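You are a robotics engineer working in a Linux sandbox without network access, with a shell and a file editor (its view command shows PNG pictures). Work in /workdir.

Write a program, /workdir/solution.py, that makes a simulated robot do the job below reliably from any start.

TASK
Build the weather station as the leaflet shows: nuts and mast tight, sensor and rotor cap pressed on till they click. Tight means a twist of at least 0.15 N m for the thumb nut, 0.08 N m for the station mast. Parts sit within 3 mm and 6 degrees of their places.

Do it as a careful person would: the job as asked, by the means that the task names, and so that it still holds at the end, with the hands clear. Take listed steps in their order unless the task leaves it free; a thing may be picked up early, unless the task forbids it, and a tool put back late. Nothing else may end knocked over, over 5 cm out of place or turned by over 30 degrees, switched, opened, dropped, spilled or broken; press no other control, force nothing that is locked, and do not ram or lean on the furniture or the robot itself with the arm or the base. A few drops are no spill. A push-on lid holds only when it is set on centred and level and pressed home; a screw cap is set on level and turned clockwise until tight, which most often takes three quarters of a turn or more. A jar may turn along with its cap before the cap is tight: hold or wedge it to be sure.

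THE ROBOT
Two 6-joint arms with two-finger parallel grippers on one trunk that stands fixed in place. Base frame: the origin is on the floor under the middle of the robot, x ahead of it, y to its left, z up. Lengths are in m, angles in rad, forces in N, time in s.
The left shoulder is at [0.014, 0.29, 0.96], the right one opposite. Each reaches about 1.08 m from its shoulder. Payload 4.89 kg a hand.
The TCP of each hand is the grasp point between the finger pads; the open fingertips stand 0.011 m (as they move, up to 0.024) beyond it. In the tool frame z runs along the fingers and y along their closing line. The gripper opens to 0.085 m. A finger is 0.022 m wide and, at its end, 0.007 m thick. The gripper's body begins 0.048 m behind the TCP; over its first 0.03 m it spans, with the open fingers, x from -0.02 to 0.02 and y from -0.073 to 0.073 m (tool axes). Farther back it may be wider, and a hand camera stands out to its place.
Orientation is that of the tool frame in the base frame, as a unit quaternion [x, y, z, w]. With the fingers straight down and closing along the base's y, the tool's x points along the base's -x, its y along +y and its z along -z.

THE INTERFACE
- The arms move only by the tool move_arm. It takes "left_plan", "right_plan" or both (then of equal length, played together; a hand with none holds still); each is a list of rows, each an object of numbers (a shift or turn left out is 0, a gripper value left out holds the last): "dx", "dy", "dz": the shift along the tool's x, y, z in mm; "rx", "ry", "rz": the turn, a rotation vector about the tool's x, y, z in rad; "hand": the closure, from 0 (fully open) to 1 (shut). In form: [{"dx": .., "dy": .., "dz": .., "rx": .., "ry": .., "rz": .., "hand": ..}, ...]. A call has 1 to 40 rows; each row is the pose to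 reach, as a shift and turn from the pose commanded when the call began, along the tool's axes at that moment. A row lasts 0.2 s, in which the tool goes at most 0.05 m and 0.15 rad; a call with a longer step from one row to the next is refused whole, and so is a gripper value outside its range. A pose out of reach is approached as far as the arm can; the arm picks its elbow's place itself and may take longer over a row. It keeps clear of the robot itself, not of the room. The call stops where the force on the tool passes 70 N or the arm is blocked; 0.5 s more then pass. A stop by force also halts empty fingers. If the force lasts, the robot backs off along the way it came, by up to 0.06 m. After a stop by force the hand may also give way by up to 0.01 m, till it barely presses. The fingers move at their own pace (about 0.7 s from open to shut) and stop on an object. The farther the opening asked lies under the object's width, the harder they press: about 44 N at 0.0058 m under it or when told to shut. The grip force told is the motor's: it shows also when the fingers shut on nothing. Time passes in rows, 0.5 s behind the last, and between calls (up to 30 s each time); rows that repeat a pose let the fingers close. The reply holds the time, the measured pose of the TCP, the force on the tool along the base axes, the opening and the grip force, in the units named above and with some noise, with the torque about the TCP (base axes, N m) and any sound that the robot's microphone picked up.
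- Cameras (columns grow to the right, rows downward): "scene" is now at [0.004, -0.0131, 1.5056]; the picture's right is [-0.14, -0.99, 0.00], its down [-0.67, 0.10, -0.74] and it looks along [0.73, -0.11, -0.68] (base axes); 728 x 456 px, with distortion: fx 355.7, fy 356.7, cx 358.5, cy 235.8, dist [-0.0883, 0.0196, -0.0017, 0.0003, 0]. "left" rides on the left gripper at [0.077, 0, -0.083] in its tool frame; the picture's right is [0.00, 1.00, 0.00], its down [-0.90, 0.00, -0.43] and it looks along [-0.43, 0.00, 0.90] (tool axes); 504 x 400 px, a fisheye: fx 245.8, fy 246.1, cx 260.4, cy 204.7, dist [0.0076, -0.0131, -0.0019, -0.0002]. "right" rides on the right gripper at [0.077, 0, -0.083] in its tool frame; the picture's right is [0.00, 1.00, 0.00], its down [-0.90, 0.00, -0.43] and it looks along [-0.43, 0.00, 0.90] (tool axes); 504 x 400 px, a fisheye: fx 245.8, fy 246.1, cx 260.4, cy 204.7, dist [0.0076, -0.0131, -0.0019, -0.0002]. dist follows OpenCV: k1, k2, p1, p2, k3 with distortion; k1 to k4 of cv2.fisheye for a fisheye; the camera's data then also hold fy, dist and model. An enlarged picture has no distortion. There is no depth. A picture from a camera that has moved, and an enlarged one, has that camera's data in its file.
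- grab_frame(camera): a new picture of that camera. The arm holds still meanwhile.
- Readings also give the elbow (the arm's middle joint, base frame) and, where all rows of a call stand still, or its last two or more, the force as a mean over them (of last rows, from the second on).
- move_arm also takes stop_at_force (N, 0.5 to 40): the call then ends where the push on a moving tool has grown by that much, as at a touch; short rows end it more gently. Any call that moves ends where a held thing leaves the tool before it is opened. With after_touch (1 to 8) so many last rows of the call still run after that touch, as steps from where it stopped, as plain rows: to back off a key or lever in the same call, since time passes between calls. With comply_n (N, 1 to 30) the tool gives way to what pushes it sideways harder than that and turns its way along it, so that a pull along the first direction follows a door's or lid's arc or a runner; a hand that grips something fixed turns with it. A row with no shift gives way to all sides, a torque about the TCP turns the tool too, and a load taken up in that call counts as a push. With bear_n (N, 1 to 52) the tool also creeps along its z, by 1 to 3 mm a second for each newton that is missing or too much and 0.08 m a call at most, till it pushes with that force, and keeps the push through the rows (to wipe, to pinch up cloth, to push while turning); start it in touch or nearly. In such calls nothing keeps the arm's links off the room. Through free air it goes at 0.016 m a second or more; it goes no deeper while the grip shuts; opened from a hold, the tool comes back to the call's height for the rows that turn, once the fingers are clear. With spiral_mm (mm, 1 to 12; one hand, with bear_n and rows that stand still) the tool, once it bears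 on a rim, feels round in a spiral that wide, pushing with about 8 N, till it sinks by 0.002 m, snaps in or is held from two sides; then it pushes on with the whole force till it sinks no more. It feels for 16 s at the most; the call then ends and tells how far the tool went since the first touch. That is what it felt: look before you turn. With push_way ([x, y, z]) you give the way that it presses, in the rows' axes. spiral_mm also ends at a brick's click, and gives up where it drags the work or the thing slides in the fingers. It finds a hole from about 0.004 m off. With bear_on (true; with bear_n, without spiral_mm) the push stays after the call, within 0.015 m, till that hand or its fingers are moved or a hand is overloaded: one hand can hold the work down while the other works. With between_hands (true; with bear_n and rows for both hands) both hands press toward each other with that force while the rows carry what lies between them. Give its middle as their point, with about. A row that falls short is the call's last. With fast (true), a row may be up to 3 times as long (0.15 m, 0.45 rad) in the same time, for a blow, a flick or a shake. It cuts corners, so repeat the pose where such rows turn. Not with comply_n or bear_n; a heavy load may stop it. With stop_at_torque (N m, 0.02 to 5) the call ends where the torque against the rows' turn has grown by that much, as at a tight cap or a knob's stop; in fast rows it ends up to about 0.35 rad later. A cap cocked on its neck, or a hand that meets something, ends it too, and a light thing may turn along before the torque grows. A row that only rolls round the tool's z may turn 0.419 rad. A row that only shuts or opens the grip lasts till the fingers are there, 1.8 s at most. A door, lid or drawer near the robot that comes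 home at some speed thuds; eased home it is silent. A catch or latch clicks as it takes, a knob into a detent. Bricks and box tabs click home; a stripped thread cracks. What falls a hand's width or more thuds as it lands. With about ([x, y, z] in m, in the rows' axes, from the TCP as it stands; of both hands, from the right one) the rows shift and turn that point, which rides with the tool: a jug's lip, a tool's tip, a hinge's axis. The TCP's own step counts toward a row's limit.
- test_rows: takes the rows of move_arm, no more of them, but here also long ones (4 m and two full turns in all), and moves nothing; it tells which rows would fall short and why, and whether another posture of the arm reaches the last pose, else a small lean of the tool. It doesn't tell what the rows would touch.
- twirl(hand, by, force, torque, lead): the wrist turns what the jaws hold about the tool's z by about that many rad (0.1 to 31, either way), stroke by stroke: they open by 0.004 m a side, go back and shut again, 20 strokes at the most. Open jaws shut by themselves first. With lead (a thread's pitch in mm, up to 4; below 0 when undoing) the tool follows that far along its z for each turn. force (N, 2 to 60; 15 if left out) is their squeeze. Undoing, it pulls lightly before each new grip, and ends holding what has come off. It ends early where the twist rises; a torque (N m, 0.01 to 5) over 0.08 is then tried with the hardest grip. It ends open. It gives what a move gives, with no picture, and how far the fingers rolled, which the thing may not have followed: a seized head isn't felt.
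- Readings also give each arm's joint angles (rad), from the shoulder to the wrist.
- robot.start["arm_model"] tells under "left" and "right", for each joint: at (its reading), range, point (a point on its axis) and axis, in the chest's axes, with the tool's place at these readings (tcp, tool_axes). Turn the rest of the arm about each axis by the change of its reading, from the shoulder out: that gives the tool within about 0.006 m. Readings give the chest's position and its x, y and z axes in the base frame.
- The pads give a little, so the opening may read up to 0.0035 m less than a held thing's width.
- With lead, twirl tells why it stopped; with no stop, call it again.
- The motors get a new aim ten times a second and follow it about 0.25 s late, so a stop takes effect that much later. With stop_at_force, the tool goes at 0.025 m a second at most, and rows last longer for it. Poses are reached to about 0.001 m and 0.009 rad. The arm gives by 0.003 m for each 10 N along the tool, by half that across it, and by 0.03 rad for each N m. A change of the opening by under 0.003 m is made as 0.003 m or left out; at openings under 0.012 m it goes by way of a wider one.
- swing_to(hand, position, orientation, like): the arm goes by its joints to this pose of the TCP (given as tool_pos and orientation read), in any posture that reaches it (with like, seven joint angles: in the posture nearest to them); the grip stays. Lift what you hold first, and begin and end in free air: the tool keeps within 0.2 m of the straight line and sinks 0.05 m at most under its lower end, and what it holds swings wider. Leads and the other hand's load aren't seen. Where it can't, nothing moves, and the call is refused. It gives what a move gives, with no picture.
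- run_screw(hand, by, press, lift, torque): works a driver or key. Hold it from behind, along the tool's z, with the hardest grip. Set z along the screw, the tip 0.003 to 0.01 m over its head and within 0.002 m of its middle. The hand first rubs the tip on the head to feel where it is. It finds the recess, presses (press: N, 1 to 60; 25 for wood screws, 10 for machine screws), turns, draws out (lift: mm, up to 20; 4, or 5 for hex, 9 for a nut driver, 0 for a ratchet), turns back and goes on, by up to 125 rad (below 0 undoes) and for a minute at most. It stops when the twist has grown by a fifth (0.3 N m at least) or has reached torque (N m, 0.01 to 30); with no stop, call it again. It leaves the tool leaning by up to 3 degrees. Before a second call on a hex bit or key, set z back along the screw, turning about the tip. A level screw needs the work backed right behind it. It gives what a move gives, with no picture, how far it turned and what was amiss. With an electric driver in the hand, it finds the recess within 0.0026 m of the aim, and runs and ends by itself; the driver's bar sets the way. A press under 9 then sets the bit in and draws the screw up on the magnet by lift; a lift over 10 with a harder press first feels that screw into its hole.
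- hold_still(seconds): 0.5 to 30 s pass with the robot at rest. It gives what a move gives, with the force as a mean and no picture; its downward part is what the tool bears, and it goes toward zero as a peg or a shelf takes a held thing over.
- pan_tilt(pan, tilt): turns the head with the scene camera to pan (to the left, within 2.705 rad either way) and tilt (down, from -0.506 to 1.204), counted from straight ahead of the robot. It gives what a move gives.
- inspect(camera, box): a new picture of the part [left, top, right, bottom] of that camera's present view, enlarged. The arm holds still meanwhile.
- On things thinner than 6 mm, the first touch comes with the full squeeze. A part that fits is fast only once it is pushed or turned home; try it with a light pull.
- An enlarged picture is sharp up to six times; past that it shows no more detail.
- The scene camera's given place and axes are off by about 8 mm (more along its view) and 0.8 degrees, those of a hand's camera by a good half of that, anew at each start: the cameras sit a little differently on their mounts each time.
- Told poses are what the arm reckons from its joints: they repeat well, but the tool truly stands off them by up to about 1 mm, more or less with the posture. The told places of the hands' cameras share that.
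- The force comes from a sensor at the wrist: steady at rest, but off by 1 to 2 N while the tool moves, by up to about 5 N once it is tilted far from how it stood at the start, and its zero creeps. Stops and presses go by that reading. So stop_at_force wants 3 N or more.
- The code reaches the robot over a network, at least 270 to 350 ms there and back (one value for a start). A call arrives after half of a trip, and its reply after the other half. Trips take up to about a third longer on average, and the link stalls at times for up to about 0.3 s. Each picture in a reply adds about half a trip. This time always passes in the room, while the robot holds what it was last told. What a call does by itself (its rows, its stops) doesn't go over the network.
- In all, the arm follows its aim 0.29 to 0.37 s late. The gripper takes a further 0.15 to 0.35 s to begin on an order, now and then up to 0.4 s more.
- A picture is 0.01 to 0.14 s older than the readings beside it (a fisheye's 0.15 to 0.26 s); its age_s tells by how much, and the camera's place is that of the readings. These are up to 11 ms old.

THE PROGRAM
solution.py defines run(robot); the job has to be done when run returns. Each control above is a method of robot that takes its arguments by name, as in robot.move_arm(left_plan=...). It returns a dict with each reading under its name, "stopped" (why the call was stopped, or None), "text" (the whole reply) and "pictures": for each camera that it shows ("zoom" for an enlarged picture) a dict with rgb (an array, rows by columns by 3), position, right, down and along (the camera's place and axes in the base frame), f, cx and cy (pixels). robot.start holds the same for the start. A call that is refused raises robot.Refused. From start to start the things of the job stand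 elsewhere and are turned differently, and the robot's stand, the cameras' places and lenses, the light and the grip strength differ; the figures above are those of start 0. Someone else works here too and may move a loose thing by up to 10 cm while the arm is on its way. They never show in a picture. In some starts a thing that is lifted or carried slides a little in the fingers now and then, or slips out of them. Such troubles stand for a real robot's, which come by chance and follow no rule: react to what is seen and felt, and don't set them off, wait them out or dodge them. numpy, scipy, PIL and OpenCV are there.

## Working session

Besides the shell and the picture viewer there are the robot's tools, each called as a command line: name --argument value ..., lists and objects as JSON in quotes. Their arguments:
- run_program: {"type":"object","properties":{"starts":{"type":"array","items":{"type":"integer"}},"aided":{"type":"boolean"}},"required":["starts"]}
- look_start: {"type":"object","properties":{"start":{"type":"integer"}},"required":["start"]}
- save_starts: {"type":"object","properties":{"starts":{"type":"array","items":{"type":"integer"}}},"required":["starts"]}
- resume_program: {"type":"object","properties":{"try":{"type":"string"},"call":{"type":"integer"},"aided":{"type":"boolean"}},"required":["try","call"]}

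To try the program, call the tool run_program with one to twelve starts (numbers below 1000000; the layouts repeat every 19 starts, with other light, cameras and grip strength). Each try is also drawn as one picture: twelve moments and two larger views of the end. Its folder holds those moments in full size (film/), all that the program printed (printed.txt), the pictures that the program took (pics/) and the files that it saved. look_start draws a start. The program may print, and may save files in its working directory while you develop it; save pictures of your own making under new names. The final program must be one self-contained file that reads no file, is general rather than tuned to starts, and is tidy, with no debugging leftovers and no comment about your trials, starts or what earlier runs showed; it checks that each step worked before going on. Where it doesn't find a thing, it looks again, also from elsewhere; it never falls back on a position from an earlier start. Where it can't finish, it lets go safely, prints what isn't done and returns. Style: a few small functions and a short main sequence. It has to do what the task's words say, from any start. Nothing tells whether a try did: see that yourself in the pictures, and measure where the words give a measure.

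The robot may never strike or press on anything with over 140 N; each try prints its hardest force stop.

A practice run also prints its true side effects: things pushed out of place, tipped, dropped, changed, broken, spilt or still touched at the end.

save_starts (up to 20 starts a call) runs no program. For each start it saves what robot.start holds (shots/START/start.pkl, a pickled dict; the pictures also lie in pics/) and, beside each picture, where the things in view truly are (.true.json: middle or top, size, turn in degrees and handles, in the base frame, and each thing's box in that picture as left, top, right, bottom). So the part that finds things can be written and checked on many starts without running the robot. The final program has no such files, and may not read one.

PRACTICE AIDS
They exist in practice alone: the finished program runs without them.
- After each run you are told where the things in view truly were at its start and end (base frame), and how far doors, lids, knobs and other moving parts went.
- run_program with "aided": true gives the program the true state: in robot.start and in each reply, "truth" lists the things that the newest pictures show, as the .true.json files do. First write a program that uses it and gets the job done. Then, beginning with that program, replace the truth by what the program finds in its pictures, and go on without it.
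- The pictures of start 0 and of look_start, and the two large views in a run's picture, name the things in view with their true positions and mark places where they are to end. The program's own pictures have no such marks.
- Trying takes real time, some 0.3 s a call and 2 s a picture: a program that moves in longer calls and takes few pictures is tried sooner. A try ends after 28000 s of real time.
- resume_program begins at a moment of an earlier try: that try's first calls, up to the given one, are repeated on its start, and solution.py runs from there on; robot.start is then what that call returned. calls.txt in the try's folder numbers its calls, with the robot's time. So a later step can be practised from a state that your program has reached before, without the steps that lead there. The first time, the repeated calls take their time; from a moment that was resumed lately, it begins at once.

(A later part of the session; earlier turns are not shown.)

View /workdir/tmp/a.png

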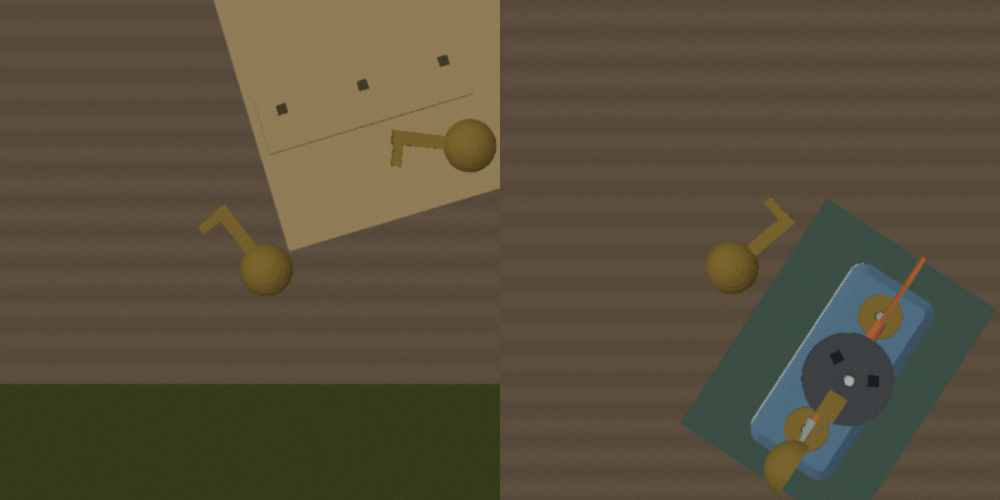

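```bash
cd /workdir && ls && wc -l src/*.py && cat mk.sh && grep -c . tmp/f0.txt tmp/f1.txt; grep FAIL tmp/f0.txt tmp/f1.txt; ls /tmp/bash_jobs.1000/a3ce026d01e7; ps aux | grep fast.py | head
```

```text
__pycache__
bundle.py
chk.py
core0.py
d1.py
data.py
dev.py
ed.py
exp.py
explib.py
f.sh
fast.py
lib.py
loc.py
mk.sh
mock.py
mon.sh
mont.py
noroute.pkl
old
pics
replay.py
resume.py
runs
shapefit.py
shots
solution.py
src
st.py
start0
t1.py
t12.py
t2.py
t3.py
t4.py
t6.py
tmp
   70 src/a_geometry.py
  185 src/b_shapes.py
  253 src/c_vision.py
  356 src/d_find.py
  298 src/e_arm.py
  230 src/f_plan.py
  283 src/g_hands.py
  302 src/h_job.py
 1977 total
cd /workdir; cat src/[a-z]_*.py ${1:+} > solution.py; [ "$1" = final ] || cat dev.py >> solution.py; python3 -m py_compile solution.py && wc -l solution.py
tmp/f0.txt:68
tmp/f1.txt:67
tmp/f0.txt:317 FAIL on:16 t 1286 cpu 150 relay 12 side 0 the cup lies where it cannot be taken.x8 | Not finished: the cup lies where it cannot be taken. Not yet put on: cup, cup, cup, cap. 
tmp/f1.txt:380 FAIL on:17 t 1516 cpu 92 relay 8 side 0 the louvre slipped. | the hub slipped. | the cup slipped.x3 | the cup lies where it cannot be taken.x5 | Not finished: the cup lies where it cannot be taken. Not yet put on: cup, cup, cap. 
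tmp/f1.txt:422 FAIL on:18 t 1583 cpu 43 relay 1 side 7 the cup slipped.x2 | no free way.x7 | Not finished: no free way. Not yet put on: cup, cap. 
pid
rc
stderr
stdout
waiter
agent    15319  0.0  0.0   4320  2672 ?        S    07:11   0:00 grep fast.py
```

```bash
cd /workdir && cat src/f_*.py
```

```text
# ---------------------------------------------------------------- planning

def site(centre, width, cost=0., turn=UPRIGHT):
    """A place to grip: the fingers close on that centre along the turned y axis."""
    return pose(centre) @ turn, width, cost


SITES = dict(
    foot=[site((0, 0, 48.5), 42.3, 5 * norm(turn), pose(turn=turn))
          for turn in box((0, -.13, .13), (0, .13), [0])],
    sensor=[site((0, 0, 17), 16), site((0, 0, 6), 16, 2), site((0, 0, 28), 12.9, 2),
            site((0, 0, 17), 34, 2, ROLLED)],
    spacer=[site((0, 0, 7.5), 15), site((0, 0, 11.5), 15, .6), site((0, 0, 8), 16, 2, ROLLED)],
    louvre=[site((x, 0, z), 54, abs(x) / 25 + z / 3)
            for x in (0, -20, 20, -42, 42) for z in (4.3, 7)],
    nut=[site((0, 0, 8), 26), site((0, 0, 6.5), 26, 2)],
    mast=[site((0, 0, 74), 5.6), site((0, 0, 38), 20, 1)],
    vane=[*[site((0, 0, 8), 19.8, abs(a), spin(a)) for a in (0, -.5, .5)],
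          site((0, 0, 9), 17.5, 1, ROLLED), site((-24, 0, 9), 6.4, 1, ROLLED),
          site((0, 0, 13.5), 19.8, 4), site((-24, 0, 9), 6.4, 5), site((32, 0, 9), 10.4, 6)],
    collar=[site((0, 0, 8), 18), site((0, 0, 12.5), 18, .6), site((0, 0, 9), 18, 2, ROLLED)],
    hub=[site((0, 0, 7.5), 50, 0, spin(a)) for a in np.arange(8) * pi / 12],
    cup=[site((3.5, 0, 4), 11), site((43, -1.3, 4), 32, .5, ROLLED),
         site((43, -3.6, 4), 31.5, 3, ROLLED),
         *[site((43, 1, 4), 32, 2 * abs(a), pose(turn=a * LEFT) @ ROLLED) for a in (0, -.6, .6)]],
    cap=[site((0, 0, 4.8), 25.6)])
SITES['roof'] = SITES['louvre'] + [site((0, 0, 22.5), 6.2, 4, spin(a)) for a in (.8, 1.57, 2.3)]
# Where on the pad that centre may lie: how far to its side, how far behind its tip, at what cost.
PADS = (0, 2.5, 4), (0, 5, 1), (0, 8, .62), (0, 12, .42), (0, 17, .3), (-7, 4, 1.75), (7, 4, 1.75)
PLAY, REACH = 10., 835.


@functools.cache
def grasps(kind):
    """The ways to hold a thing: the tool's poses in its frame, their widths and their costs."""
    found = []
    tilts = pose(turn=np.outer(np.arange(0, 2 * pi, pi / 12), LEFT))[:, None]
    for (frame, width, cost), (x, depth, risk) in itertools.product(SITES[kind], PADS):
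        G = frame @ tilts @ spin(np.array([0, pi][:1 + (TURNS[kind] < 3)]))
        G = (G @ pose((x, 0, depth - fingertip(width)))).reshape(-1, 4, 4)
        spheres = hand_spheres(width, PLAY)
        gap = clearance(carried(G, spheres[:, :3]), spheres[:, 3], [Thing(kind, UPRIGHT)], -1e3)
        found += [(g, width, cost + risk) for g in G[gap > 2]]
    return tuple(map(np.array, zip(*found)))


def efforts(arm, T, widths, things, steepest, play=PLAY, rise=35., askew=.28, margin=.4):
    """What it costs to come down to tool poses, a row of them to each width; inf where none can."""
    lean, slope = lean_of(T), abs(T[..., 2, 1])
    fine = (lean < steepest) & (slope < askew)
    fine[fine] = arm.reaches(T[fine]) & arm.reaches(lifted(T[fine], rise))
    cost = np.where(fine, 2 * lean + 4 * slope, np.inf)
    cost[fine] += .05 * arm.joints(T[fine])[:, 5] ** 2
    for failed in arm.scene.failed_grips:
        D = inv(failed) @ T[fine]
        cost[fine] += 3 * ((norm(D[:, :3, 3], axis=1) < 15) & (abs(D[:, 1, 1]) * D[:, 2, 2] > .98))
    stages = [(0, 0)] + [(height, play) for height in (0, 7, 20, 40, 70, 110, 160, 220)]
    for width, (height, more) in itertools.product(set(widths), stages):
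        chosen = np.isfinite(cost) & (widths == width)[:, None]
        if chosen.any():
            gap = arm.gaps(lifted(T[chosen], height), hand_spheres(width, more), things)
            cost[chosen] += np.where(gap > margin + height / 80, 1 / gap.clip(.4, 7), np.inf)
    return cost


class Options:
    """For each way to hold a thing that has one of these poses: the best tool pose and its cost."""

    def __init__(self, arm, kind, poses, things, steepest=1.1, wanted=True, play=PLAY, **limits):
        G, widths, own = grasps(kind)
        wanted = np.broadcast_to(wanted, len(G))
        costs = np.full((len(G), len(poses)), np.inf)
        costs[wanted] = efforts(arm, poses @ G[wanted, None], widths[wanted], things, steepest,
                                play, **limits)
        self.arm, self.G, self.widths, self.play = arm, G, widths, play
        self.costs, self.T = costs + own[:, None] / 2, poses[costs.argmin(1)] @ G
        self.cost = self.costs.min(1)
        self.possible = np.isfinite(self.cost)


def pick_options(arms, thing, play=PLAY):
    poses, things = alike(thing.kind, thing.T), arms[0].scene.things(but=thing)
    return [Options(arm, thing.kind, poses, things, play=play) for arm in arms]


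def best_pair(picks, places):
    """Of options to pick and to place, arm by arm: the best pick, its place, and which grasp."""
    totals = [pick.cost + place.cost for pick, place in zip(picks, places)]
    k = np.argmin([total.min() for total in totals])
    return (picks[k], places[k], totals[k].argmin()) if np.isfinite(totals[k].min()) else None


def stretch(arms, places):
    """How far places lie beyond what all of these arms reach from above."""
    farthest = np.max([norm(places[..., :2] - arm.base[:2], axis=-1) for arm in arms], 0)
    return (farthest - REACH).clip(0)


def free_spots(arms, thing, count):
    """Places on the table with room for the thing, clear of the station, within easy reach."""
    scene = arms[0].scene
    places = box(np.arange(560, 1000, 15), np.arange(-600, 600, 15), [TABLE])
    room = np.min([*[other.distance(places + 5 * UP) for other in scene.things(but=thing)],
                   scene.inland(places) - 20, norm((places - scene.site)[:, :2], axis=1) - 115], 0)
    cost = ((thing.shape.radius + 35 - room).clip(0) / 10 + stretch(arms, places) / 50
            + norm(places - thing.middle, axis=1) / 500)
    cost[room < thing.shape.radius * .8 + 8] += 100
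    for used in scene.used_spots:
        cost += 2 * (norm((places - used)[:, :2], axis=1) < 70)
    spots = []
    for _ in range(count):
        spots.append(places[cost.argmin()])
        cost[norm(places - spots[-1], axis=1) < 50] = np.inf
    return spots


def resting_poses(arms, thing):
    """Yields, for free spots and for each way to lie: rows of like poses, one to each turn."""
    for spot, rest in itertools.product(free_spots(arms, thing, 5), RESTS[thing.kind]):
        yield np.array([alike(thing.kind, resting(thing.kind, rest, yaw, spot + UP).T)
                        for yaw in yaws(thing.kind, rest)[::2]])


def plan_relay(thing, picks, users, uses):
    """How to set a thing down within its users' reach.

    If that can be done it will lie ready for a use, or else ready to be turned right side up.
    """
    things, rows = users[0].scene.things(but=thing), list(resting_poses(users, thing))

    def options(poses, holds):
        return [Options(hold.arm, thing.kind, poses.reshape(-1, 4, 4), things, wanted=hold.possible)
                for hold in holds]

    def costs(poses, holds):
        return np.min([(new.costs + hold.cost[:, None]).min(0).reshape(len(poses), -1).min(1)
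                       for new, hold in zip(options(poses, holds), holds)], 0) if holds else 0

    def aims():
        yield uses
        yield [Options(arm, thing.kind, rows[0].reshape(-1, 4, 4), things) for arm in users]
        yield ()
    placing = functools.cache(lambda k: costs(rows[k], picks))
    for aim in aims():
        for k, poses in enumerate(rows):
            if np.isfinite(placing(k).min()):
                total = placing(k) + costs(poses, aim)
                if np.isfinite(total.min()):
                    return best_pair(picks, options(poses[total.argmin()], picks))


def plan_rake(arm, thing, on_top):
    """How to draw a part into the open, with the fingers behind it or pressed on top of it.

    Gives the tool's pose, its opening and its shift.
    """
    things, out, plans = arm.scene.things(but=thing), thing.middle - arm.base, []
    bottom, top = np.sort(thing.corners[:, 2])[[0, -1]]
    opening = 0. if on_top else 45. if thing.kind in LARGE else 12.
    lengths = np.arange(10, 180, 10)
    for turn, tilt in itertools.product(np.linspace(-1.5, 1.5, 13), (0, .3, .5, .7, .9)):
        yaw = np.arctan2(out[1], out[0]) + turn
        way, slack = spin(yaw)[:3, 0], 0 if on_top else 4 + (top - bottom) * np.tan(tilt)
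        behind = thing.middle + way * (((thing.corners - thing.middle) @ way).max() + slack)
        tip = np.r_[thing.middle[:2], top] if on_top else np.r_[behind[:2], bottom + 2]
        T = down(tip, yaw, tilt) @ pose((-11, 0, -fingertip(opening))) @ spin(np.array([0, pi]))
        cost = efforts(arm, T[None], np.array([opening]), things, 1, play=0)[0]
        if np.isfinite(cost.min()):
            T, strokes = T[cost.argmin()], np.outer(lengths, -way)
            shifts = np.outer((lengths - slack).clip(0), -way)
            room = clearance(thing.corners + 15 * UP + shifts[:, None], 0, things)
            free = (clearance(thing.corners + 2 * UP + shifts[:, None], 0, things) > 1) & (
                arm.gaps(pose(strokes) @ T, hand_spheres(opening), things) > 0) & (
                arm.scene.inland(thing.middle + shifts) > thing.shape.radius + 30)
            cost = (cost.min() + stretch([arm], thing.middle + shifts) / 10 - room / 3
                    + abs(lengths - slack - 50) / 50)
            plans += [(cost[k], T, opening, strokes[k])
                      for k in np.flatnonzero(np.cumprod(free) * (lengths > slack + 5))]
    return min(plans, key=lambda plan: plan[0])[1:] if plans else None


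def plan_handover(arms, thing, pick, place):
    """Two grasps that leave each other room, and where in the air the hands can meet with them."""
    pairs, G, widths = [], pick.G, pick.widths
    givers, takers = np.flatnonzero(pick.possible), np.flatnonzero(place.possible)
    opposed = (-G[takers, :3, 2] @ G[givers, :3, 2].T - .3).clip(0)
    costs = place.cost[takers, None] + pick.cost[givers] + 30 * opposed
    for k in np.argsort(costs.min(1, initial=np.inf))[:8]:
        j = takers[k]
        hand = hand_things(G[j], widths[j] + PLAY)
        for width in set(widths[givers]):
            chosen, spheres = widths[givers] == width, hand_spheres(width, PLAY)
            gaps = clearance(carried(G[givers[chosen]], spheres[:, :3]), spheres[:, 3], hand, -1e3)
            pairs += [(cost + 30 / min(gap, 9), i, j)
                      for cost, i, gap in zip(costs[k, chosen], givers[chosen], gaps) if gap > 2.5]
    spots = np.array(free_spots(arms, thing, 24))
    choices = spots[:8] + 80 * UP, *[spots + height * UP for height in (80, 180, 300)]
    for places, (_, i, j) in itertools.product(choices, sorted(pairs)[:12]):
        mean, apart = unit(G[i, :3, 2] + G[j, :3, 2]), unit(G[j, :3, 2] - G[i, :3, 2])
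        upright = np.eye(4)
        upright[:3, :3] = np.cross(apart, -mean), apart, -mean
        turns = spin(np.array([-.5, 0, .5]) + pi * (pick.arm.side < 0))[:, None]
        poses = (pose(places) @ turns @ upright @ pose(-thing.shape.middle)).reshape(-1, 4, 4)
        cost = sum(efforts(arm, (poses @ G[k] @ pose(back * UP))[None], widths[[k]],
                           arm.scene.things(but=thing), 1.3, rise=50, askew=1, margin=4)[0]
                   for arm, k in ((pick.arm, i), (place.arm, j)) for back in (0, -45))
        if np.isfinite(cost.min()):
            return i, j, poses[cost.argmin()]


def plan_site(arms, foot):
    """A pose for the foot that both arms reach from above, and the parts that lie there."""
    scene = arms[0].scene
    if stretch(arms, foot.middle) == 0:
        return foot.T, []
    x, y, turn = box(np.arange(640, 880, 15), np.arange(-240, 240, 15), np.arange(-4, 4) * pi / 8).T
    poses = pose(np.c_[x, y, 0 * x + TABLE]) @ spin(turn + turn_of(foot.T)[2])
    bases = carried(poses, box(np.linspace(-80, 80, 7), np.linspace(-60, 60, 5), [5]))
    free = (scene.inland(bases).min(1) > 12) & (clearance(bases, 0, scene.fixtures, 0) > 12)
    poses, parts = poses[free], [thing for thing in scene.loose if thing is not foot]
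    if not len(poses):
        return foot.T, []
    gaps = np.array([clearance(bases[free], 18, [part], 0) for part in parts])
    cost = ((gaps < 0).sum(0) + ((FAR - gaps) / 70).clip(0, .2).sum(0) + abs(turn[free]) / 3
            + stretch(arms, poses[:, :3, 3]) / 8
            + norm(poses[:, :3, 3] - foot.middle, axis=1) / 300)
    best = cost.argmin()
    return poses[best], [part for part, gap in zip(parts, gaps[:, best]) if gap < 0]
```

```bash
cd /workdir && cat src/e_*.py src/g_*.py
```

```text
# ---------------------------------------------------------------- the arms

UPPER, FORE, OFFSET, WRIST, HAND, LINK = 425., 392., 134., 100., 242., 68.
MOUNT = pose((77, 0, -83), (0, -.4435, 0)) @ spin(pi / 2)
WIDEST, FAR = 85., 15.


class Mishap(Exception):
    """A step went wrong, and may be tried again."""


class Unfinished(Exception):
    """The job cannot be finished."""


# A search or a fit that comes up empty is tried again like any other mishap.
SETBACKS = Mishap, ValueError, IndexError, cv2.error


def fingertip(opening):
    """How far the fingertips stand beyond the TCP."""
    return np.interp(opening, (12, 25, 40, 60, 85), (24.4, 24, 22.7, 19.1, 11))


def balls(r, xs, ys, zs):
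    return np.pad(box(xs, ys, zs), ((0, 0), (0, 1)), constant_values=r)


def hand_spheres(width, play=0.):
    """Rows of x, y, z and radius that fill a hand which stands open by that play over a width."""
    y, tip = (width + play) / 2, fingertip(width)
    finger = np.vstack([
        balls(0, (-11, 11), (y, y + 7), [tip]),
        balls(3.5, (-7.5, 0, 7.5), [y + 3.5], (tip - 3.5, tip - 9)),
        balls(6.5, (-4.5, 4.5), [y + 6.5], (tip - 17, tip - 29)),
        balls(12, (-7, 7), [y + 12], [tip - 48]), balls(12, (-7, 7), [y + 23], [tip - 58]),
        balls(19, [0], [30 + .7 * y], [-58]), balls(19, [0], [46 + .3 * y], [-80])])
    return np.vstack([
        finger, finger * (1, -1, 1, 1), balls(10, (-9.5, 0, 9.5), (-12, 0, 12), [-57]),
        balls(20, [0], [0], [-75]), balls(38, [0], [0], (-116, -150, -185)),
        balls(24, (-42, 55, 87), (-8, 8), [-102])])


def hand_things(T, opening):
    fingers = T @ spin(np.array([0, pi])) @ pose((0, opening / 2, fingertip(opening)))
    return [*[Thing('finger', finger) for finger in fingers], Thing('palm', T), Thing('wrist', T)]


def clearance(points, radii, things, floor=TABLE):
    """For each row of spheres: how far it stays from the things and the floor, up to FAR."""
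    P, r = points.reshape(-1, 3), np.broadcast_to(radii, points.shape[:-1]).ravel()
    gap, low = P[:, 2] - r - floor, np.arange(len(P))
    for top, thing in sorted([(t.corners[:, 2].max(), t) for t in things], key=lambda e: -e[0]):
        low = low[P[low, 2] - r[low] < top + FAR]
        near = low[norm(P[low] - thing.middle, axis=1) - r[low] < thing.shape.radius + FAR]
        if len(near):
            gap[near] = np.minimum(gap[near], thing.distance(P[near]) - r[near])
    return gap.reshape(points.shape[:-1]).min(-1, initial=FAR)


class Arm:
    """One arm. Its grasp is the tool's pose in the frame of the thing that it holds."""

    def __init__(self, robot, name, scene):
        self.robot, self.name, self.scene, self.other = robot, name, scene, None
        self.side = 1 if name == 'left' else -1
        self.base = np.array([60., 420 * self.side, 960])
        self.home = down((450, 560 * self.side, 1100), .3 * self.side)
        self.camera, self.lens = Camera(), robot.start['pictures'][name]
        self.held, self.grasp, self.hold, self.heard = None, None, 0., ''
        self.note(robot.start)

    def joints(self, T):
        """Base, shoulder, elbow, pitch, swing and roll; the elbow never quite straightens."""
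        z = T[..., :3, 2]
        W = T[..., :3, 3] - HAND * z - self.base
        out = norm(W[..., :2], axis=-1).clip(OFFSET)
        base = np.arctan2(W[..., 1], W[..., 0]) + self.side * np.arcsin(OFFSET / out)
        radial = np.stack([np.cos(base), np.sin(base), 0 * base], -1)
        across = np.cross(UP, radial)
        link = unit(np.cross(z, across))
        a, h = ((W - WRIST * link) * radial).sum(-1), (W - WRIST * link)[..., 2]
        bend = (a * a + h * h - UPPER ** 2 - FORE ** 2) / 2 / UPPER / FORE
        elbow = np.arccos(bend.clip(-1, .976))
        shoulder = np.arctan2(h, a) + np.arctan2(FORE * np.sin(elbow), UPPER + FORE * np.cos(elbow))
        pitch = np.arctan2(link[..., 2], (link * radial).sum(-1))
        roll = np.arctan2(-(link * T[..., :3, 1]).sum(-1), -(link * T[..., :3, 0]).sum(-1))
        return np.stack([base, shoulder, elbow, pitch, np.arcsin((z * across).sum(-1)), roll], -1)

    def links(self, Q):
        """For rows of joint angles: the tool's poses, and points along the wrist and forearm."""
        base, shoulder, elbow, pitch, swing, roll = Q.T
        plane = pose(self.base) @ spin(base)
        upper, fore = (length * np.c_[np.cos(a), 0 * a, np.sin(a)]
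                       for length, a in ((UPPER, shoulder), (FORE, shoulder - elbow)))
        inner = plane @ pose(upper + fore - OFFSET * self.side * LEFT, np.outer(-pitch, LEFT))
        outer = inner @ pose(WRIST * AHEAD, np.outer(swing, AHEAD)) @ pose(turn=pi * LEFT)
        forearm = carried(plane, np.stack([upper + .6 * fore, upper + fore], 1))
        points = np.concatenate([forearm, inner[:, None, :3, 3], outer[:, None, :3, 3]], 1)
        points = np.concatenate([points, (points[:, 1:] + points[:, :-1]) / 2], 1)
        return outer @ pose(HAND * UP, np.outer(-roll, UP)), points

    def reaches(self, T):
        elbow, pitch, swing, roll = np.moveaxis(self.joints(T)[..., 2:], -1, 0)
        return ((.26 < elbow) & (elbow < 2.5) & (-1 < pitch) & (pitch < 1.5) & (abs(swing) < 1.1)
                & (abs(roll) < 2.8))

    def gaps(self, T, spheres, things, floor=TABLE):
        """For each pose, how far the arm and the spheres on its tool stay from the things."""
        points = np.concatenate([carried(T, spheres[:, :3]), self.links(self.joints(T))[1]], 1)
        return clearance(points, np.r_[spheres[:, 3], [LINK] * 7], things, floor)

    def can_rise(self, T, things):
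        return self.gaps(lifted(T, np.arange(0, 300, 15)), self.spheres(), things).min() > 8

    def spheres(self, opening=None):
        """The hand, and what it holds."""
        if not self.held:
            return hand_spheres(self.width, max((opening or 0) - self.width, 0))
        points = self.held.shape.points
        points = carried(inv(self.grasp), points[::len(points) // 150 + 1])
        return np.vstack([hand_spheres(self.width), np.c_[points, np.ones(len(points))]])

    def obstacles(self):
        other = self.other
        load = [other.held] if other.held else []
        return self.scene.things() + hand_things(other.T, other.width) + load

    def way(self, knots):
        """Poses through the knots by the joints, three to a row of a move."""
        Q = self.joints(knots)

        def at(shares):
            return self.links(np.stack([np.interp(shares, range(len(Q)), q) for q in Q.T], 1))[0]
        shares = np.linspace(0, len(Q) - 1, 40 + len(Q))
        T = at(shares)
        D = inv(T[:-1]) @ T[1:]
        rows = np.r_[0, np.cumsum(np.maximum(norm(D[:, :3, 3], axis=1) / 40,
                                             norm(turn_of(D), axis=1) / .125))]
        return at(np.interp(np.linspace(0, rows[-1], 3 * int(rows[-1] + .99) + 1), rows, shares))

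    def route(self, goal, spheres):
        """Up, across and down. What is carried stays as low as the things on the way allow."""
        things, ends = self.obstacles(), np.array([self.T, goal])
        track = self.way(ends)
        needed = np.full(len(track), ends[:, 2, 3].min())
        needed[[0, -1]] = ends[:, 2, 3]
        apart = norm(track[:, None, :2, 3] - track[:, :2, 3], axis=2)
        ramps = (apart - 35).clip(0) * (2 if self.held else .5)
        while True:
            heights = (needed - ramps).max(1)
            across = self.links(self.joints(lifted(track, heights - track[:, 2, 3])))[0]
            blocked = self.gaps(across, spheres, things, self.scene.floor()) < 13
            if not blocked.any() or heights.max() > 1350:
                break
            needed[blocked] = heights[blocked] + 15
        up, over = (self.way(lifted(T, np.linspace(0, height - T[2, 3], 8)))
                    for T, height in zip(ends, heights[[0, -1]]))
        gaps = [self.gaps(leg, spheres, things) for leg in (up, over)]
        if blocked.any() or any(gap.min() < min(gap[0], 4) - 4 for gap in gaps):
            raise Mishap('no free way')
        return np.concatenate([up[3::3], self.way(across)[3::3], over[::-1][3::3], [goal] * 2])

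    def note(self, reply):
        turn = Rotation.from_quat(reply[self.name + '_orientation']).as_rotvec()
        self.T = pose(1000 * np.array(reply[self.name + '_tool_pos']), turn)
        self.width = 1000 * reply[self.name + '_width']
        self.heard += str(reply.get('heard') or '')
        if part := self.held:
            part.T = self.T @ inv(self.grasp)
            if self.width < 2 or 'left the' in str(reply['stopped']):
                self.held = None
            if not self.held or abs(self.width - self.hold) > 2.5:
                self.hold = self.width
                self.scene.lose(part)
                raise Mishap(f'the {part.kind} slipped')

    def ask(self, control, **arguments):
        try:
            return getattr(self.robot, control)(**arguments)
        except self.robot.Refused as refusal:
            raise Mishap(str(refusal))

    def call(self, control, **arguments):
        self.note(reply := self.ask(control, **arguments))
        return reply

    def move(self, poses, opening=None, **options):
        """Plays the poses. Gives why the arm stopped short, if it did."""
        size = 40 if options else 24
        for start in range(0, len(poses), size):
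            D = inv(self.T) @ np.array(poses[start:start + size])
            rows = [dict(zip(('dx', 'dy', 'dz', 'rx', 'ry', 'rz'), row))
                    for row in np.c_[D[:, :3, 3], turn_of(D)].tolist()]
            if opening is not None:
                rows[0]['hand'] = float(np.clip(1 - opening / WIDEST, 0, 1))
            if why := self.call('move_arm', **{self.name + '_plan': rows}, **options)['stopped']:
                return why

    def go(self, goal, opening=None):
        """Moves round what is in the way. The other arm makes room, unless it offers something."""
        other = self.other
        if goal is not self.home and not other.held and norm(other.T - other.home) > 20:
            other.go(other.home)
        try:
            poses = self.route(goal, self.spheres(opening))
        except Mishap:
            self.sidestep()
            poses = self.route(goal, self.spheres(opening))
        if why := self.move(poses, opening):
            raise Mishap(why)

    def sidestep(self):
        """Goes straight to the nearest place from which the hand is free to rise."""
        spheres, things = self.spheres(), self.obstacles()
        ways = pose(np.multiply.outer(np.arange(0, 160, 5), COMPASS)) @ self.T
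        gaps = np.array([self.gaps(T, spheres, things) for T in ways])
        free = (np.minimum.accumulate(gaps) > min(gaps[0, 0], 4) - 1) & (gaps > 13)
        for T in ways[free & self.reaches(ways)]:
            if self.can_rise(T, things):
                return self.touch(T)

    def line(self, goal, step=15.):
        """Goes straight to the goal, or as near to it as the arm reaches."""
        goal = self.links(self.joints(goal[None]))[0][0]
        D = inv(self.T) @ goal
        count = int(max(norm(D[:3, 3]) / step, norm(turn_of(D)) / .08)) + 1
        if why := self.move(between(self.T, goal, (np.arange(1, count + 3) / count).clip(0, 1))):
            raise Mishap(why)

    def touch(self, goal, slow=(0,), force=5.):
        """Goes straight to the goal or till it touches, creeping near these distances from it.

        Gives how far it stayed short.
        """
        whole = norm(goal[:3, 3] - self.T[:3, 3]) + 1e-6
        left = [whole]
        while left[-1] > 0:
            step = np.clip(abs(np.subtract(slow, left[-1])).min() - 3, 1, 5)
            left.append(max(left[-1] - step, 0))
        self.move(between(self.T, goal, 1 - np.array(left[1:]) / whole), stop_at_force=force)
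        return norm(goal[:3, 3] - self.T[:3, 3])

    def open(self, opening):
        self.held = None
        self.move([self.T], opening)

    def grip(self, thing, width):
        self.move([self.T], 0)
        if not -4 < self.width - width < 3:
            self.open(width + 10)
            self.scene.lose(thing)
            raise Mishap(f'the {thing.kind} was not between the fingers')
        self.held, self.grasp, self.hold = thing, inv(thing.T) @ self.T, self.width

    def look(self, place, half):
        """An enlarged picture of what lies within that distance of a place."""
        centre = point(inv(self.T @ MOUNT), place)
        right = unit(np.cross(LEFT, centre))
        axes = [right, np.cross(unit(centre), right), UP]
        P = centre + half * box((-1, 0, 1), (-1, 0, 1), [0]) @ axes
        angles = np.arctan2(norm(P[:, :2], axis=1, keepdims=True), P[:, 2:]) * unit(P[:, :2])
        pixels = self.lens['f'] * angles + (self.lens['cx'], self.lens['cy'])
        pixels = pixels.clip(0, self.lens['rgb'].shape[1::-1]).round().astype(int)
        corners = np.r_[pixels.min(0), pixels.max(0)].tolist()
        reply = self.ask('inspect', camera=self.name, box=corners)
        near = hand_things(self.T, self.width)[:3]
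        if self.other.held:
            near += hand_things(self.other.T, self.other.width)
        if self.held:
            near.append(Thing(self.held.kind, self.held.T))
        return View(reply['pictures']['zoom'], self.camera, near)

    def view(self, place, distance, half, slant=0., like=None):
        """Goes where the camera sees the place from that distance, at about that slant, and looks.

        The hand is turned about as it is in the pose like, if one is given.
        """
        spheres = self.spheres()
        x, z = (spheres[spheres[:, 2] > -20] - np.r_[MOUNT[:3, 3], 0]).T[[0, 2]]
        aside = min(.2, np.arctan2(-x, z).min() - half / distance + .1 * (not self.held))
        turns, slants, extra = box(
            np.arange(-pi, pi, pi / 12), np.arange(-.3, 1.1, .1), (0, 40, 90)).T
        T = down(place, turns, slants - aside) @ pose(
            np.outer(distance + extra, [np.sin(aside), 0, -np.cos(aside)]) - MOUNT[:3, 3])
        cost = 4 * abs(slants - slant) + extra / 50
        cost += .15 * abs(self.joints(T) - self.joints(self.T))[:, 5]
        if like is not None:
            cost += norm(T[:, :3, 1] - like[:3, 1], axis=1)
        things, fine = self.scene.things(), np.flatnonzero(self.reaches(T))
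        fine = fine[self.gaps(T[fine], spheres, things, self.scene.floor()) > 13]
        for k in fine[cost[fine].argsort()]:
            if self.can_rise(T[k], things):
                self.go(T[k])
                return self.look(place, half)
        raise Mishap('no view of that place')


# ---------------------------------------------------------------- looking round

def nearest(arms, place):
    return min(arms, key=lambda arm: norm(arm.base - place))


def observe(arms, place, distance=300., half=125., slant=0., like=None):
    """Looks at a place and brings the scene up to date with what shows there."""
    arm = nearest(arms, place)
    view = arm.view(place, distance, half, slant, like)
    arm.scene.forget(view, arm.scene.loose)
    arm.scene.discover(view)
    return view


def survey_round(arms, place):
    """Looks wide enough to find a part that has been moved from that place."""
    with contextlib.suppress(Mishap):
        observe(arms, np.r_[place[:2], TABLE + 10], 400, 170)


def calibrate(arm):
    """Learns how the camera sits on the hand, from all round a large part on the table."""
    scene = arm.scene
    large = [t for t in scene.loose if t.kind == 'foot' or t.kind in PLATES
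             and clearance(t.corners[None], 0, scene.fixtures, 0)[0] > 12]
    for thing in 2 * sorted(large, key=lambda thing: norm(thing.middle - arm.base))[:2]:
        others, arm.camera.error = scene.things(but=thing), np.eye(4)
        thing.T = pose(np.r_[thing.T[:2, 3], TABLE]) @ spin(turn_of(thing.T)[2])
        views = [arm.view(thing.middle, distance + thing.shape.radius, thing.shape.radius + 20,
                          slant, down(yaw=yaw + .3 * arm.side))
                 for distance, slant, yaw in ((330, 0, -1.6), (130, .5, -2.4), (130, .5, -.8),
                                              (130, .5, .8), (130, .5, 2.4), (330, 0, 1.6))]
        singly = [guide(thing, view, unexplained(view, others), others) for view in views]
        for guides in singly, None:
            fit(thing, views, others, (8, 8, .1, .001, .001, .08), reaches=(4, 6, 4, 3, 3, 3),
                guides=guides, camera=arm.camera)
        if min(agreement(thing, [view], others)[0] for view in views) > .4:
            return
    raise Unfinished(f'the {arm.name} camera could not be calibrated')


def survey(arms):
    """Finds the table, the boards and the parts on it."""
    scene = arms[0].scene

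    def pictures(places, distance, half):
        return [nearest(arms, place).view(place, distance, half) for place in places]

    def chart(views):
        scene.chart(views)
        for colour, view in itertools.product(('green', 'blue', 'white'), views[:3]):
            scene.discover(view, [colour])
    wide = pictures(box([850], (200, -150, -500), [TABLE]), 560, 270)
    chart(wide)
    tiles = []
    for arm, ys in zip(arms[::-1], ((-720, -460, -200), (60, 320))):
        calibrate(arm)
        tiles += pictures([np.array([x, y, TABLE]) for k, y in enumerate(ys)
                           for x in (700, 960)[::(-1) ** k]], 420, 165)
    chart(wide + tiles)
    for view in tiles:
        scene.discover(view)
    scene.last_seen['mast'] = scene.fixtures[1].middle
    find(arms, 'mast')


def examine(arms, thing):
    """Looks closely at where a thing was seen. Gives what is there now, and the views of it."""
    scene, place = arms[0].scene, thing.middle
    top = observe(arms, place)
    there = [t for t in scene.loose if t.kind == thing.kind and norm(t.middle - place) < 130]
    if not there:
        return None, []
    thing, arm = min(there, key=lambda t: norm(t.middle - place)), nearest(arms, place)
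    radius, slant = thing.shape.radius, np.arccos(unit(top.eye - thing.middle)[2]) + .5
    views = [top, arm.view(thing.middle, 160 + radius, radius + 25, slant, arm.T)]
    return scene.locate(thing, views), views


def search(arms, kind):
    """Looks over the table bit by bit, and yields before each look.

    After each round, doubtful finds that the part may have been taken for are given up.
    """
    scene = arms[0].scene
    focus = scene.last_seen.get(kind, np.array([800., -150, TABLE]))
    for shift, slant, yaw in ((0, 0, 0), (100, .45, 1.5), (50, .45, -1.5)):
        places = box(range(680, 1200, 200), range(-900, 700, 200), [TABLE]) + (-shift / 2, shift, 0)
        for place in sorted(places[scene.inland(places) > 0], key=lambda p: norm(p - focus)):
            yield
            with contextlib.suppress(Mishap):
                observe(arms, place, 380, 150, slant, down(yaw=yaw) if slant else None)
        scene.upset.add(kind)
        scene.lost.add(kind)
        scene.loose[:] = [t for t in scene.loose if SIGN[t.kind] != SIGN[kind] or t.credit > 1]
    yield


def find(arms, kind):
    """A loose part of that kind, with close views of it. One that lies on another comes first."""
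    scene = arms[0].scene

    def urgency(thing):
        away = 0 if scene.site is None else norm((thing.middle - scene.site)[:2])
        on_top = scene.on_station(thing.middle) or thing.corners[:, 2].min() > TABLE + 11
        return min(thing.credit, .9) - away / 2000 + (on_top and kind in scene.lost)
    for _ in search(arms, kind):
        for thing in sorted([t for t in scene.loose if t.kind == kind], key=urgency, reverse=True):
            if thing in scene.loose:
                scene.last_seen[kind] = thing.middle
                found, views = examine(arms, thing)
                if found and found.kind == kind:
                    return found, views
    raise Unfinished(f'no {kind} is to be found')


# ---------------------------------------------------------------- handling parts

def take(pick, k, thing, views):
    """Grips the thing in the k-th way, after a last look from just above it, and lifts it."""
    arm, scene, width = pick.arm, pick.arm.scene, pick.widths[k]
    grasp = pick.G[k]
    thing.T = pick.T[k] @ inv(grasp)
    arm.go(lifted(pick.T[k], 35), width + pick.play)
    view = arm.look(thing.middle, thing.shape.radius + 25)
    scene.forget(view, [thing])
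    if thing not in scene.loose:
        raise Mishap(f'the {thing.kind} is no longer there')
    views = [old for old in views if old.camera is arm.camera] + [view]
    settle(thing, views, scene.things(), (1, 1, 1, .001, .001, .01))
    goal = thing.T @ grasp
    arm.line(lifted(goal, 25))
    try:
        if arm.touch(goal) > 3:
            raise Mishap(f'the fingers met something beside the {thing.kind}')
        scene.loose.remove(thing)
        arm.grip(thing, width)
    except Mishap:
        scene.failed_grips.append(goal)
        raise
    arm.line(lifted(arm.T, 25), 10)


def check_grasp(arm, *spreads):
    """Looks at how the held part sits between the fingers. Gives that picture, if it shows there.

    Most likely it sits as it was gripped; it may have slid down, or have turned.
    """
    view = arm.look(arm.held.middle - 8 * UP, max(arm.held.shape.radius + 12, 42))
    part, closing = view.near[-1], arm.T[:3, 1]
    spreads = spreads or ((.5, .5, .8, .004, .01, .01), (.5, .5, 4, .004, .02, .01),
                          (2, .5, 3, .01, .15, .03))
    frame = pose(point(arm.T, 15 * UP)) @ spin(np.arctan2(-closing[0], closing[1]))
    if settle(part, [view], [], *spreads, frame=frame) > .4:
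        arm.grasp, arm.held.T = inv(part.T) @ arm.T, part.T
        return view


def let_go(arm, rise=35.):
    arm.open(min(arm.width + 8, WIDEST))
    arm.line(lifted(arm.T, rise))


def set_down(arm, T):
    """Sets the held thing on the table at about that pose of its own."""
    thing = arm.held
    arm.go(lifted(T @ arm.grasp, 30))
    check_grasp(arm)
    goal = T @ arm.grasp
    arm.line(lifted(goal, 15))
    arm.touch(lifted(goal, -6), slow=(3, 6))
    arm.scene.used_spots.append(thing.middle)
    arm.scene.loose.append(thing)
    let_go(arm)


def tip_over(arm):
    """Lets go of the held thing just over the table, leaning so far that it topples."""
    thing, spheres = arm.held, np.vstack([arm.spheres(), hand_spheres(arm.width, PLAY)])
    T = np.concatenate([down(spot, np.arange(0, 2 * pi, pi / 6)) @ pose(turn=lean * AHEAD)
                        for spot in free_spots([arm], thing, 5) for lean in (-.9, .9)])
    T = lifted(T, TABLE + 2 - (carried(T, spheres[:, :3])[..., 2] - spheres[:, 3]).min(1))
    cost = efforts(arm, T[None], np.array([arm.width]), arm.scene.things(), 1, askew=1)[0]
    goal = T[(cost + np.linspace(0, .5, len(T))).argmin()]
    arm.go(lifted(goal, 30))
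    arm.touch(goal)
    arm.scene.loose.append(thing)
    let_go(arm)


def rake(arm, thing, T, opening, stroke):
    """Draws a part along the table: from behind with open fingers, by its top with shut ones."""
    arm.go(lifted(T, 30), opening)
    if not opening:
        arm.touch(lifted(T, -12), slow=(6, 12))
        poses = pose(np.outer(np.linspace(0, 1, 25), stroke)) @ arm.T
        arm.move(poses, bear_n=5, push_way=(-arm.T[2, :3]).tolist())
    elif arm.touch(T) < 3:
        arm.touch(pose(stroke) @ T, slow=(norm(stroke) - 10,), force=8)
    thing.T = pose((arm.T - T)[:3, 3] * (.9, .9, 0)) @ thing.T
    arm.line(lifted(arm.T, 30))


def relay(arms, thing, views, users, uses=()):
    """Moves a part to where it is easier to take, or else a neighbour that hems it in."""
    scene, arm = arms[0].scene, nearest(arms, thing.middle)
    for play in (PLAY, PLAY / 2):
        picks = pick_options(arms, thing, play)
        if plan := plan_relay(thing, picks, users, uses):
            pick, place, k = plan
            take(pick, k, thing, views)
            return set_down(pick.arm, place.T[k] @ inv(place.G[k]))
    if thing.kind in PERCHES and (plan := best_pair(picks, picks)):
        take(plan[0], plan[2], thing, views)
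        return tip_over(plan[0].arm)
    near = [t for t in scene.loose if t is not thing and t.distance(thing.corners).min() < 25]
    if near and uses is not None:
        other, views = examine(arms, min(near, key=lambda t: t.distance(thing.corners).min()))
        return other and relay(arms, other, views, [arm], None)
    if not (plan := plan_rake(arm, thing, False) or plan_rake(arm, thing, True)):
        raise Mishap(f'the {thing.kind} lies where it cannot be taken')
    rake(arm, thing, *plan)


def hand_over(giver, taker, meeting, grasp, width):
    thing = giver.held
    giver.go(meeting @ giver.grasp)
    check_grasp(giver, (.3, .3, .5, .02, .05, .02), (2, .5, 3, .1, .2, .1))
    taker.go(thing.T @ grasp @ pose(-40 * UP), width + PLAY)
    seen = Thing(thing.kind, thing.T)
    view = taker.look(thing.middle, thing.shape.radius + 15)
    if settle(seen, [view], [], (1, 1, 1, .02, .02, .02), (2, 2, 2, .1, .1, .1)) < .25:
        seen.T = thing.T
    taker.line(seen.T @ grasp @ pose(-25 * UP))
    try:
        if taker.touch(seen.T @ grasp) > 3:
            raise Mishap(f'the fingers missed the offered {thing.kind}')
        taker.grip(seen, width)
    except Mishap:
        taker.line(taker.T @ pose(-45 * UP))
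        raise
    seen.credit = thing.credit
    giver.open(giver.width + PLAY)
    giver.line(giver.T @ pose(-45 * UP))
    giver.go(giver.home)
    check_grasp(taker, (1.5, .5, 1.5, .004, .06, .004))


def put_aside(arm):
    """Sets down whatever the hand holds, so that it can be taken anew."""
    thing, things = arm.held, arm.scene.things()
    arm.scene.upset.add(thing.kind)
    for poses in resting_poses([arm], thing):
        poses = poses.reshape(-1, 4, 4)
        cost = efforts(arm, (poses @ arm.grasp)[None], np.array([arm.width]), things, 1.1)
        if np.isfinite(cost.min()):
            return set_down(arm, poses[cost.argmin()])
    tip_over(arm)


def persist(arms, action, *arguments, tries=8):
    """Does a step. After a mishap it frees the hands, looks round and tries again."""
    scene = arms[0].scene
    scene.begin_step()
    for attempt in range(tries):
        try:
            for arm in arms:
                if arm.held:
                    put_aside(arm)
            if attempt and scene.station:
                place = scene.site + 50 * UP
                scene.refind_station(nearest(arms, place).view(place, 380, 190))
            gone, scene.gone = scene.gone, []
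            for place in gone:
                survey_round(arms, place)
            return action(arms, *arguments)
        except SETBACKS as setback:
            reason = str(setback)
            print(f'Trying again: {reason}.')
    raise Unfinished(reason)
```

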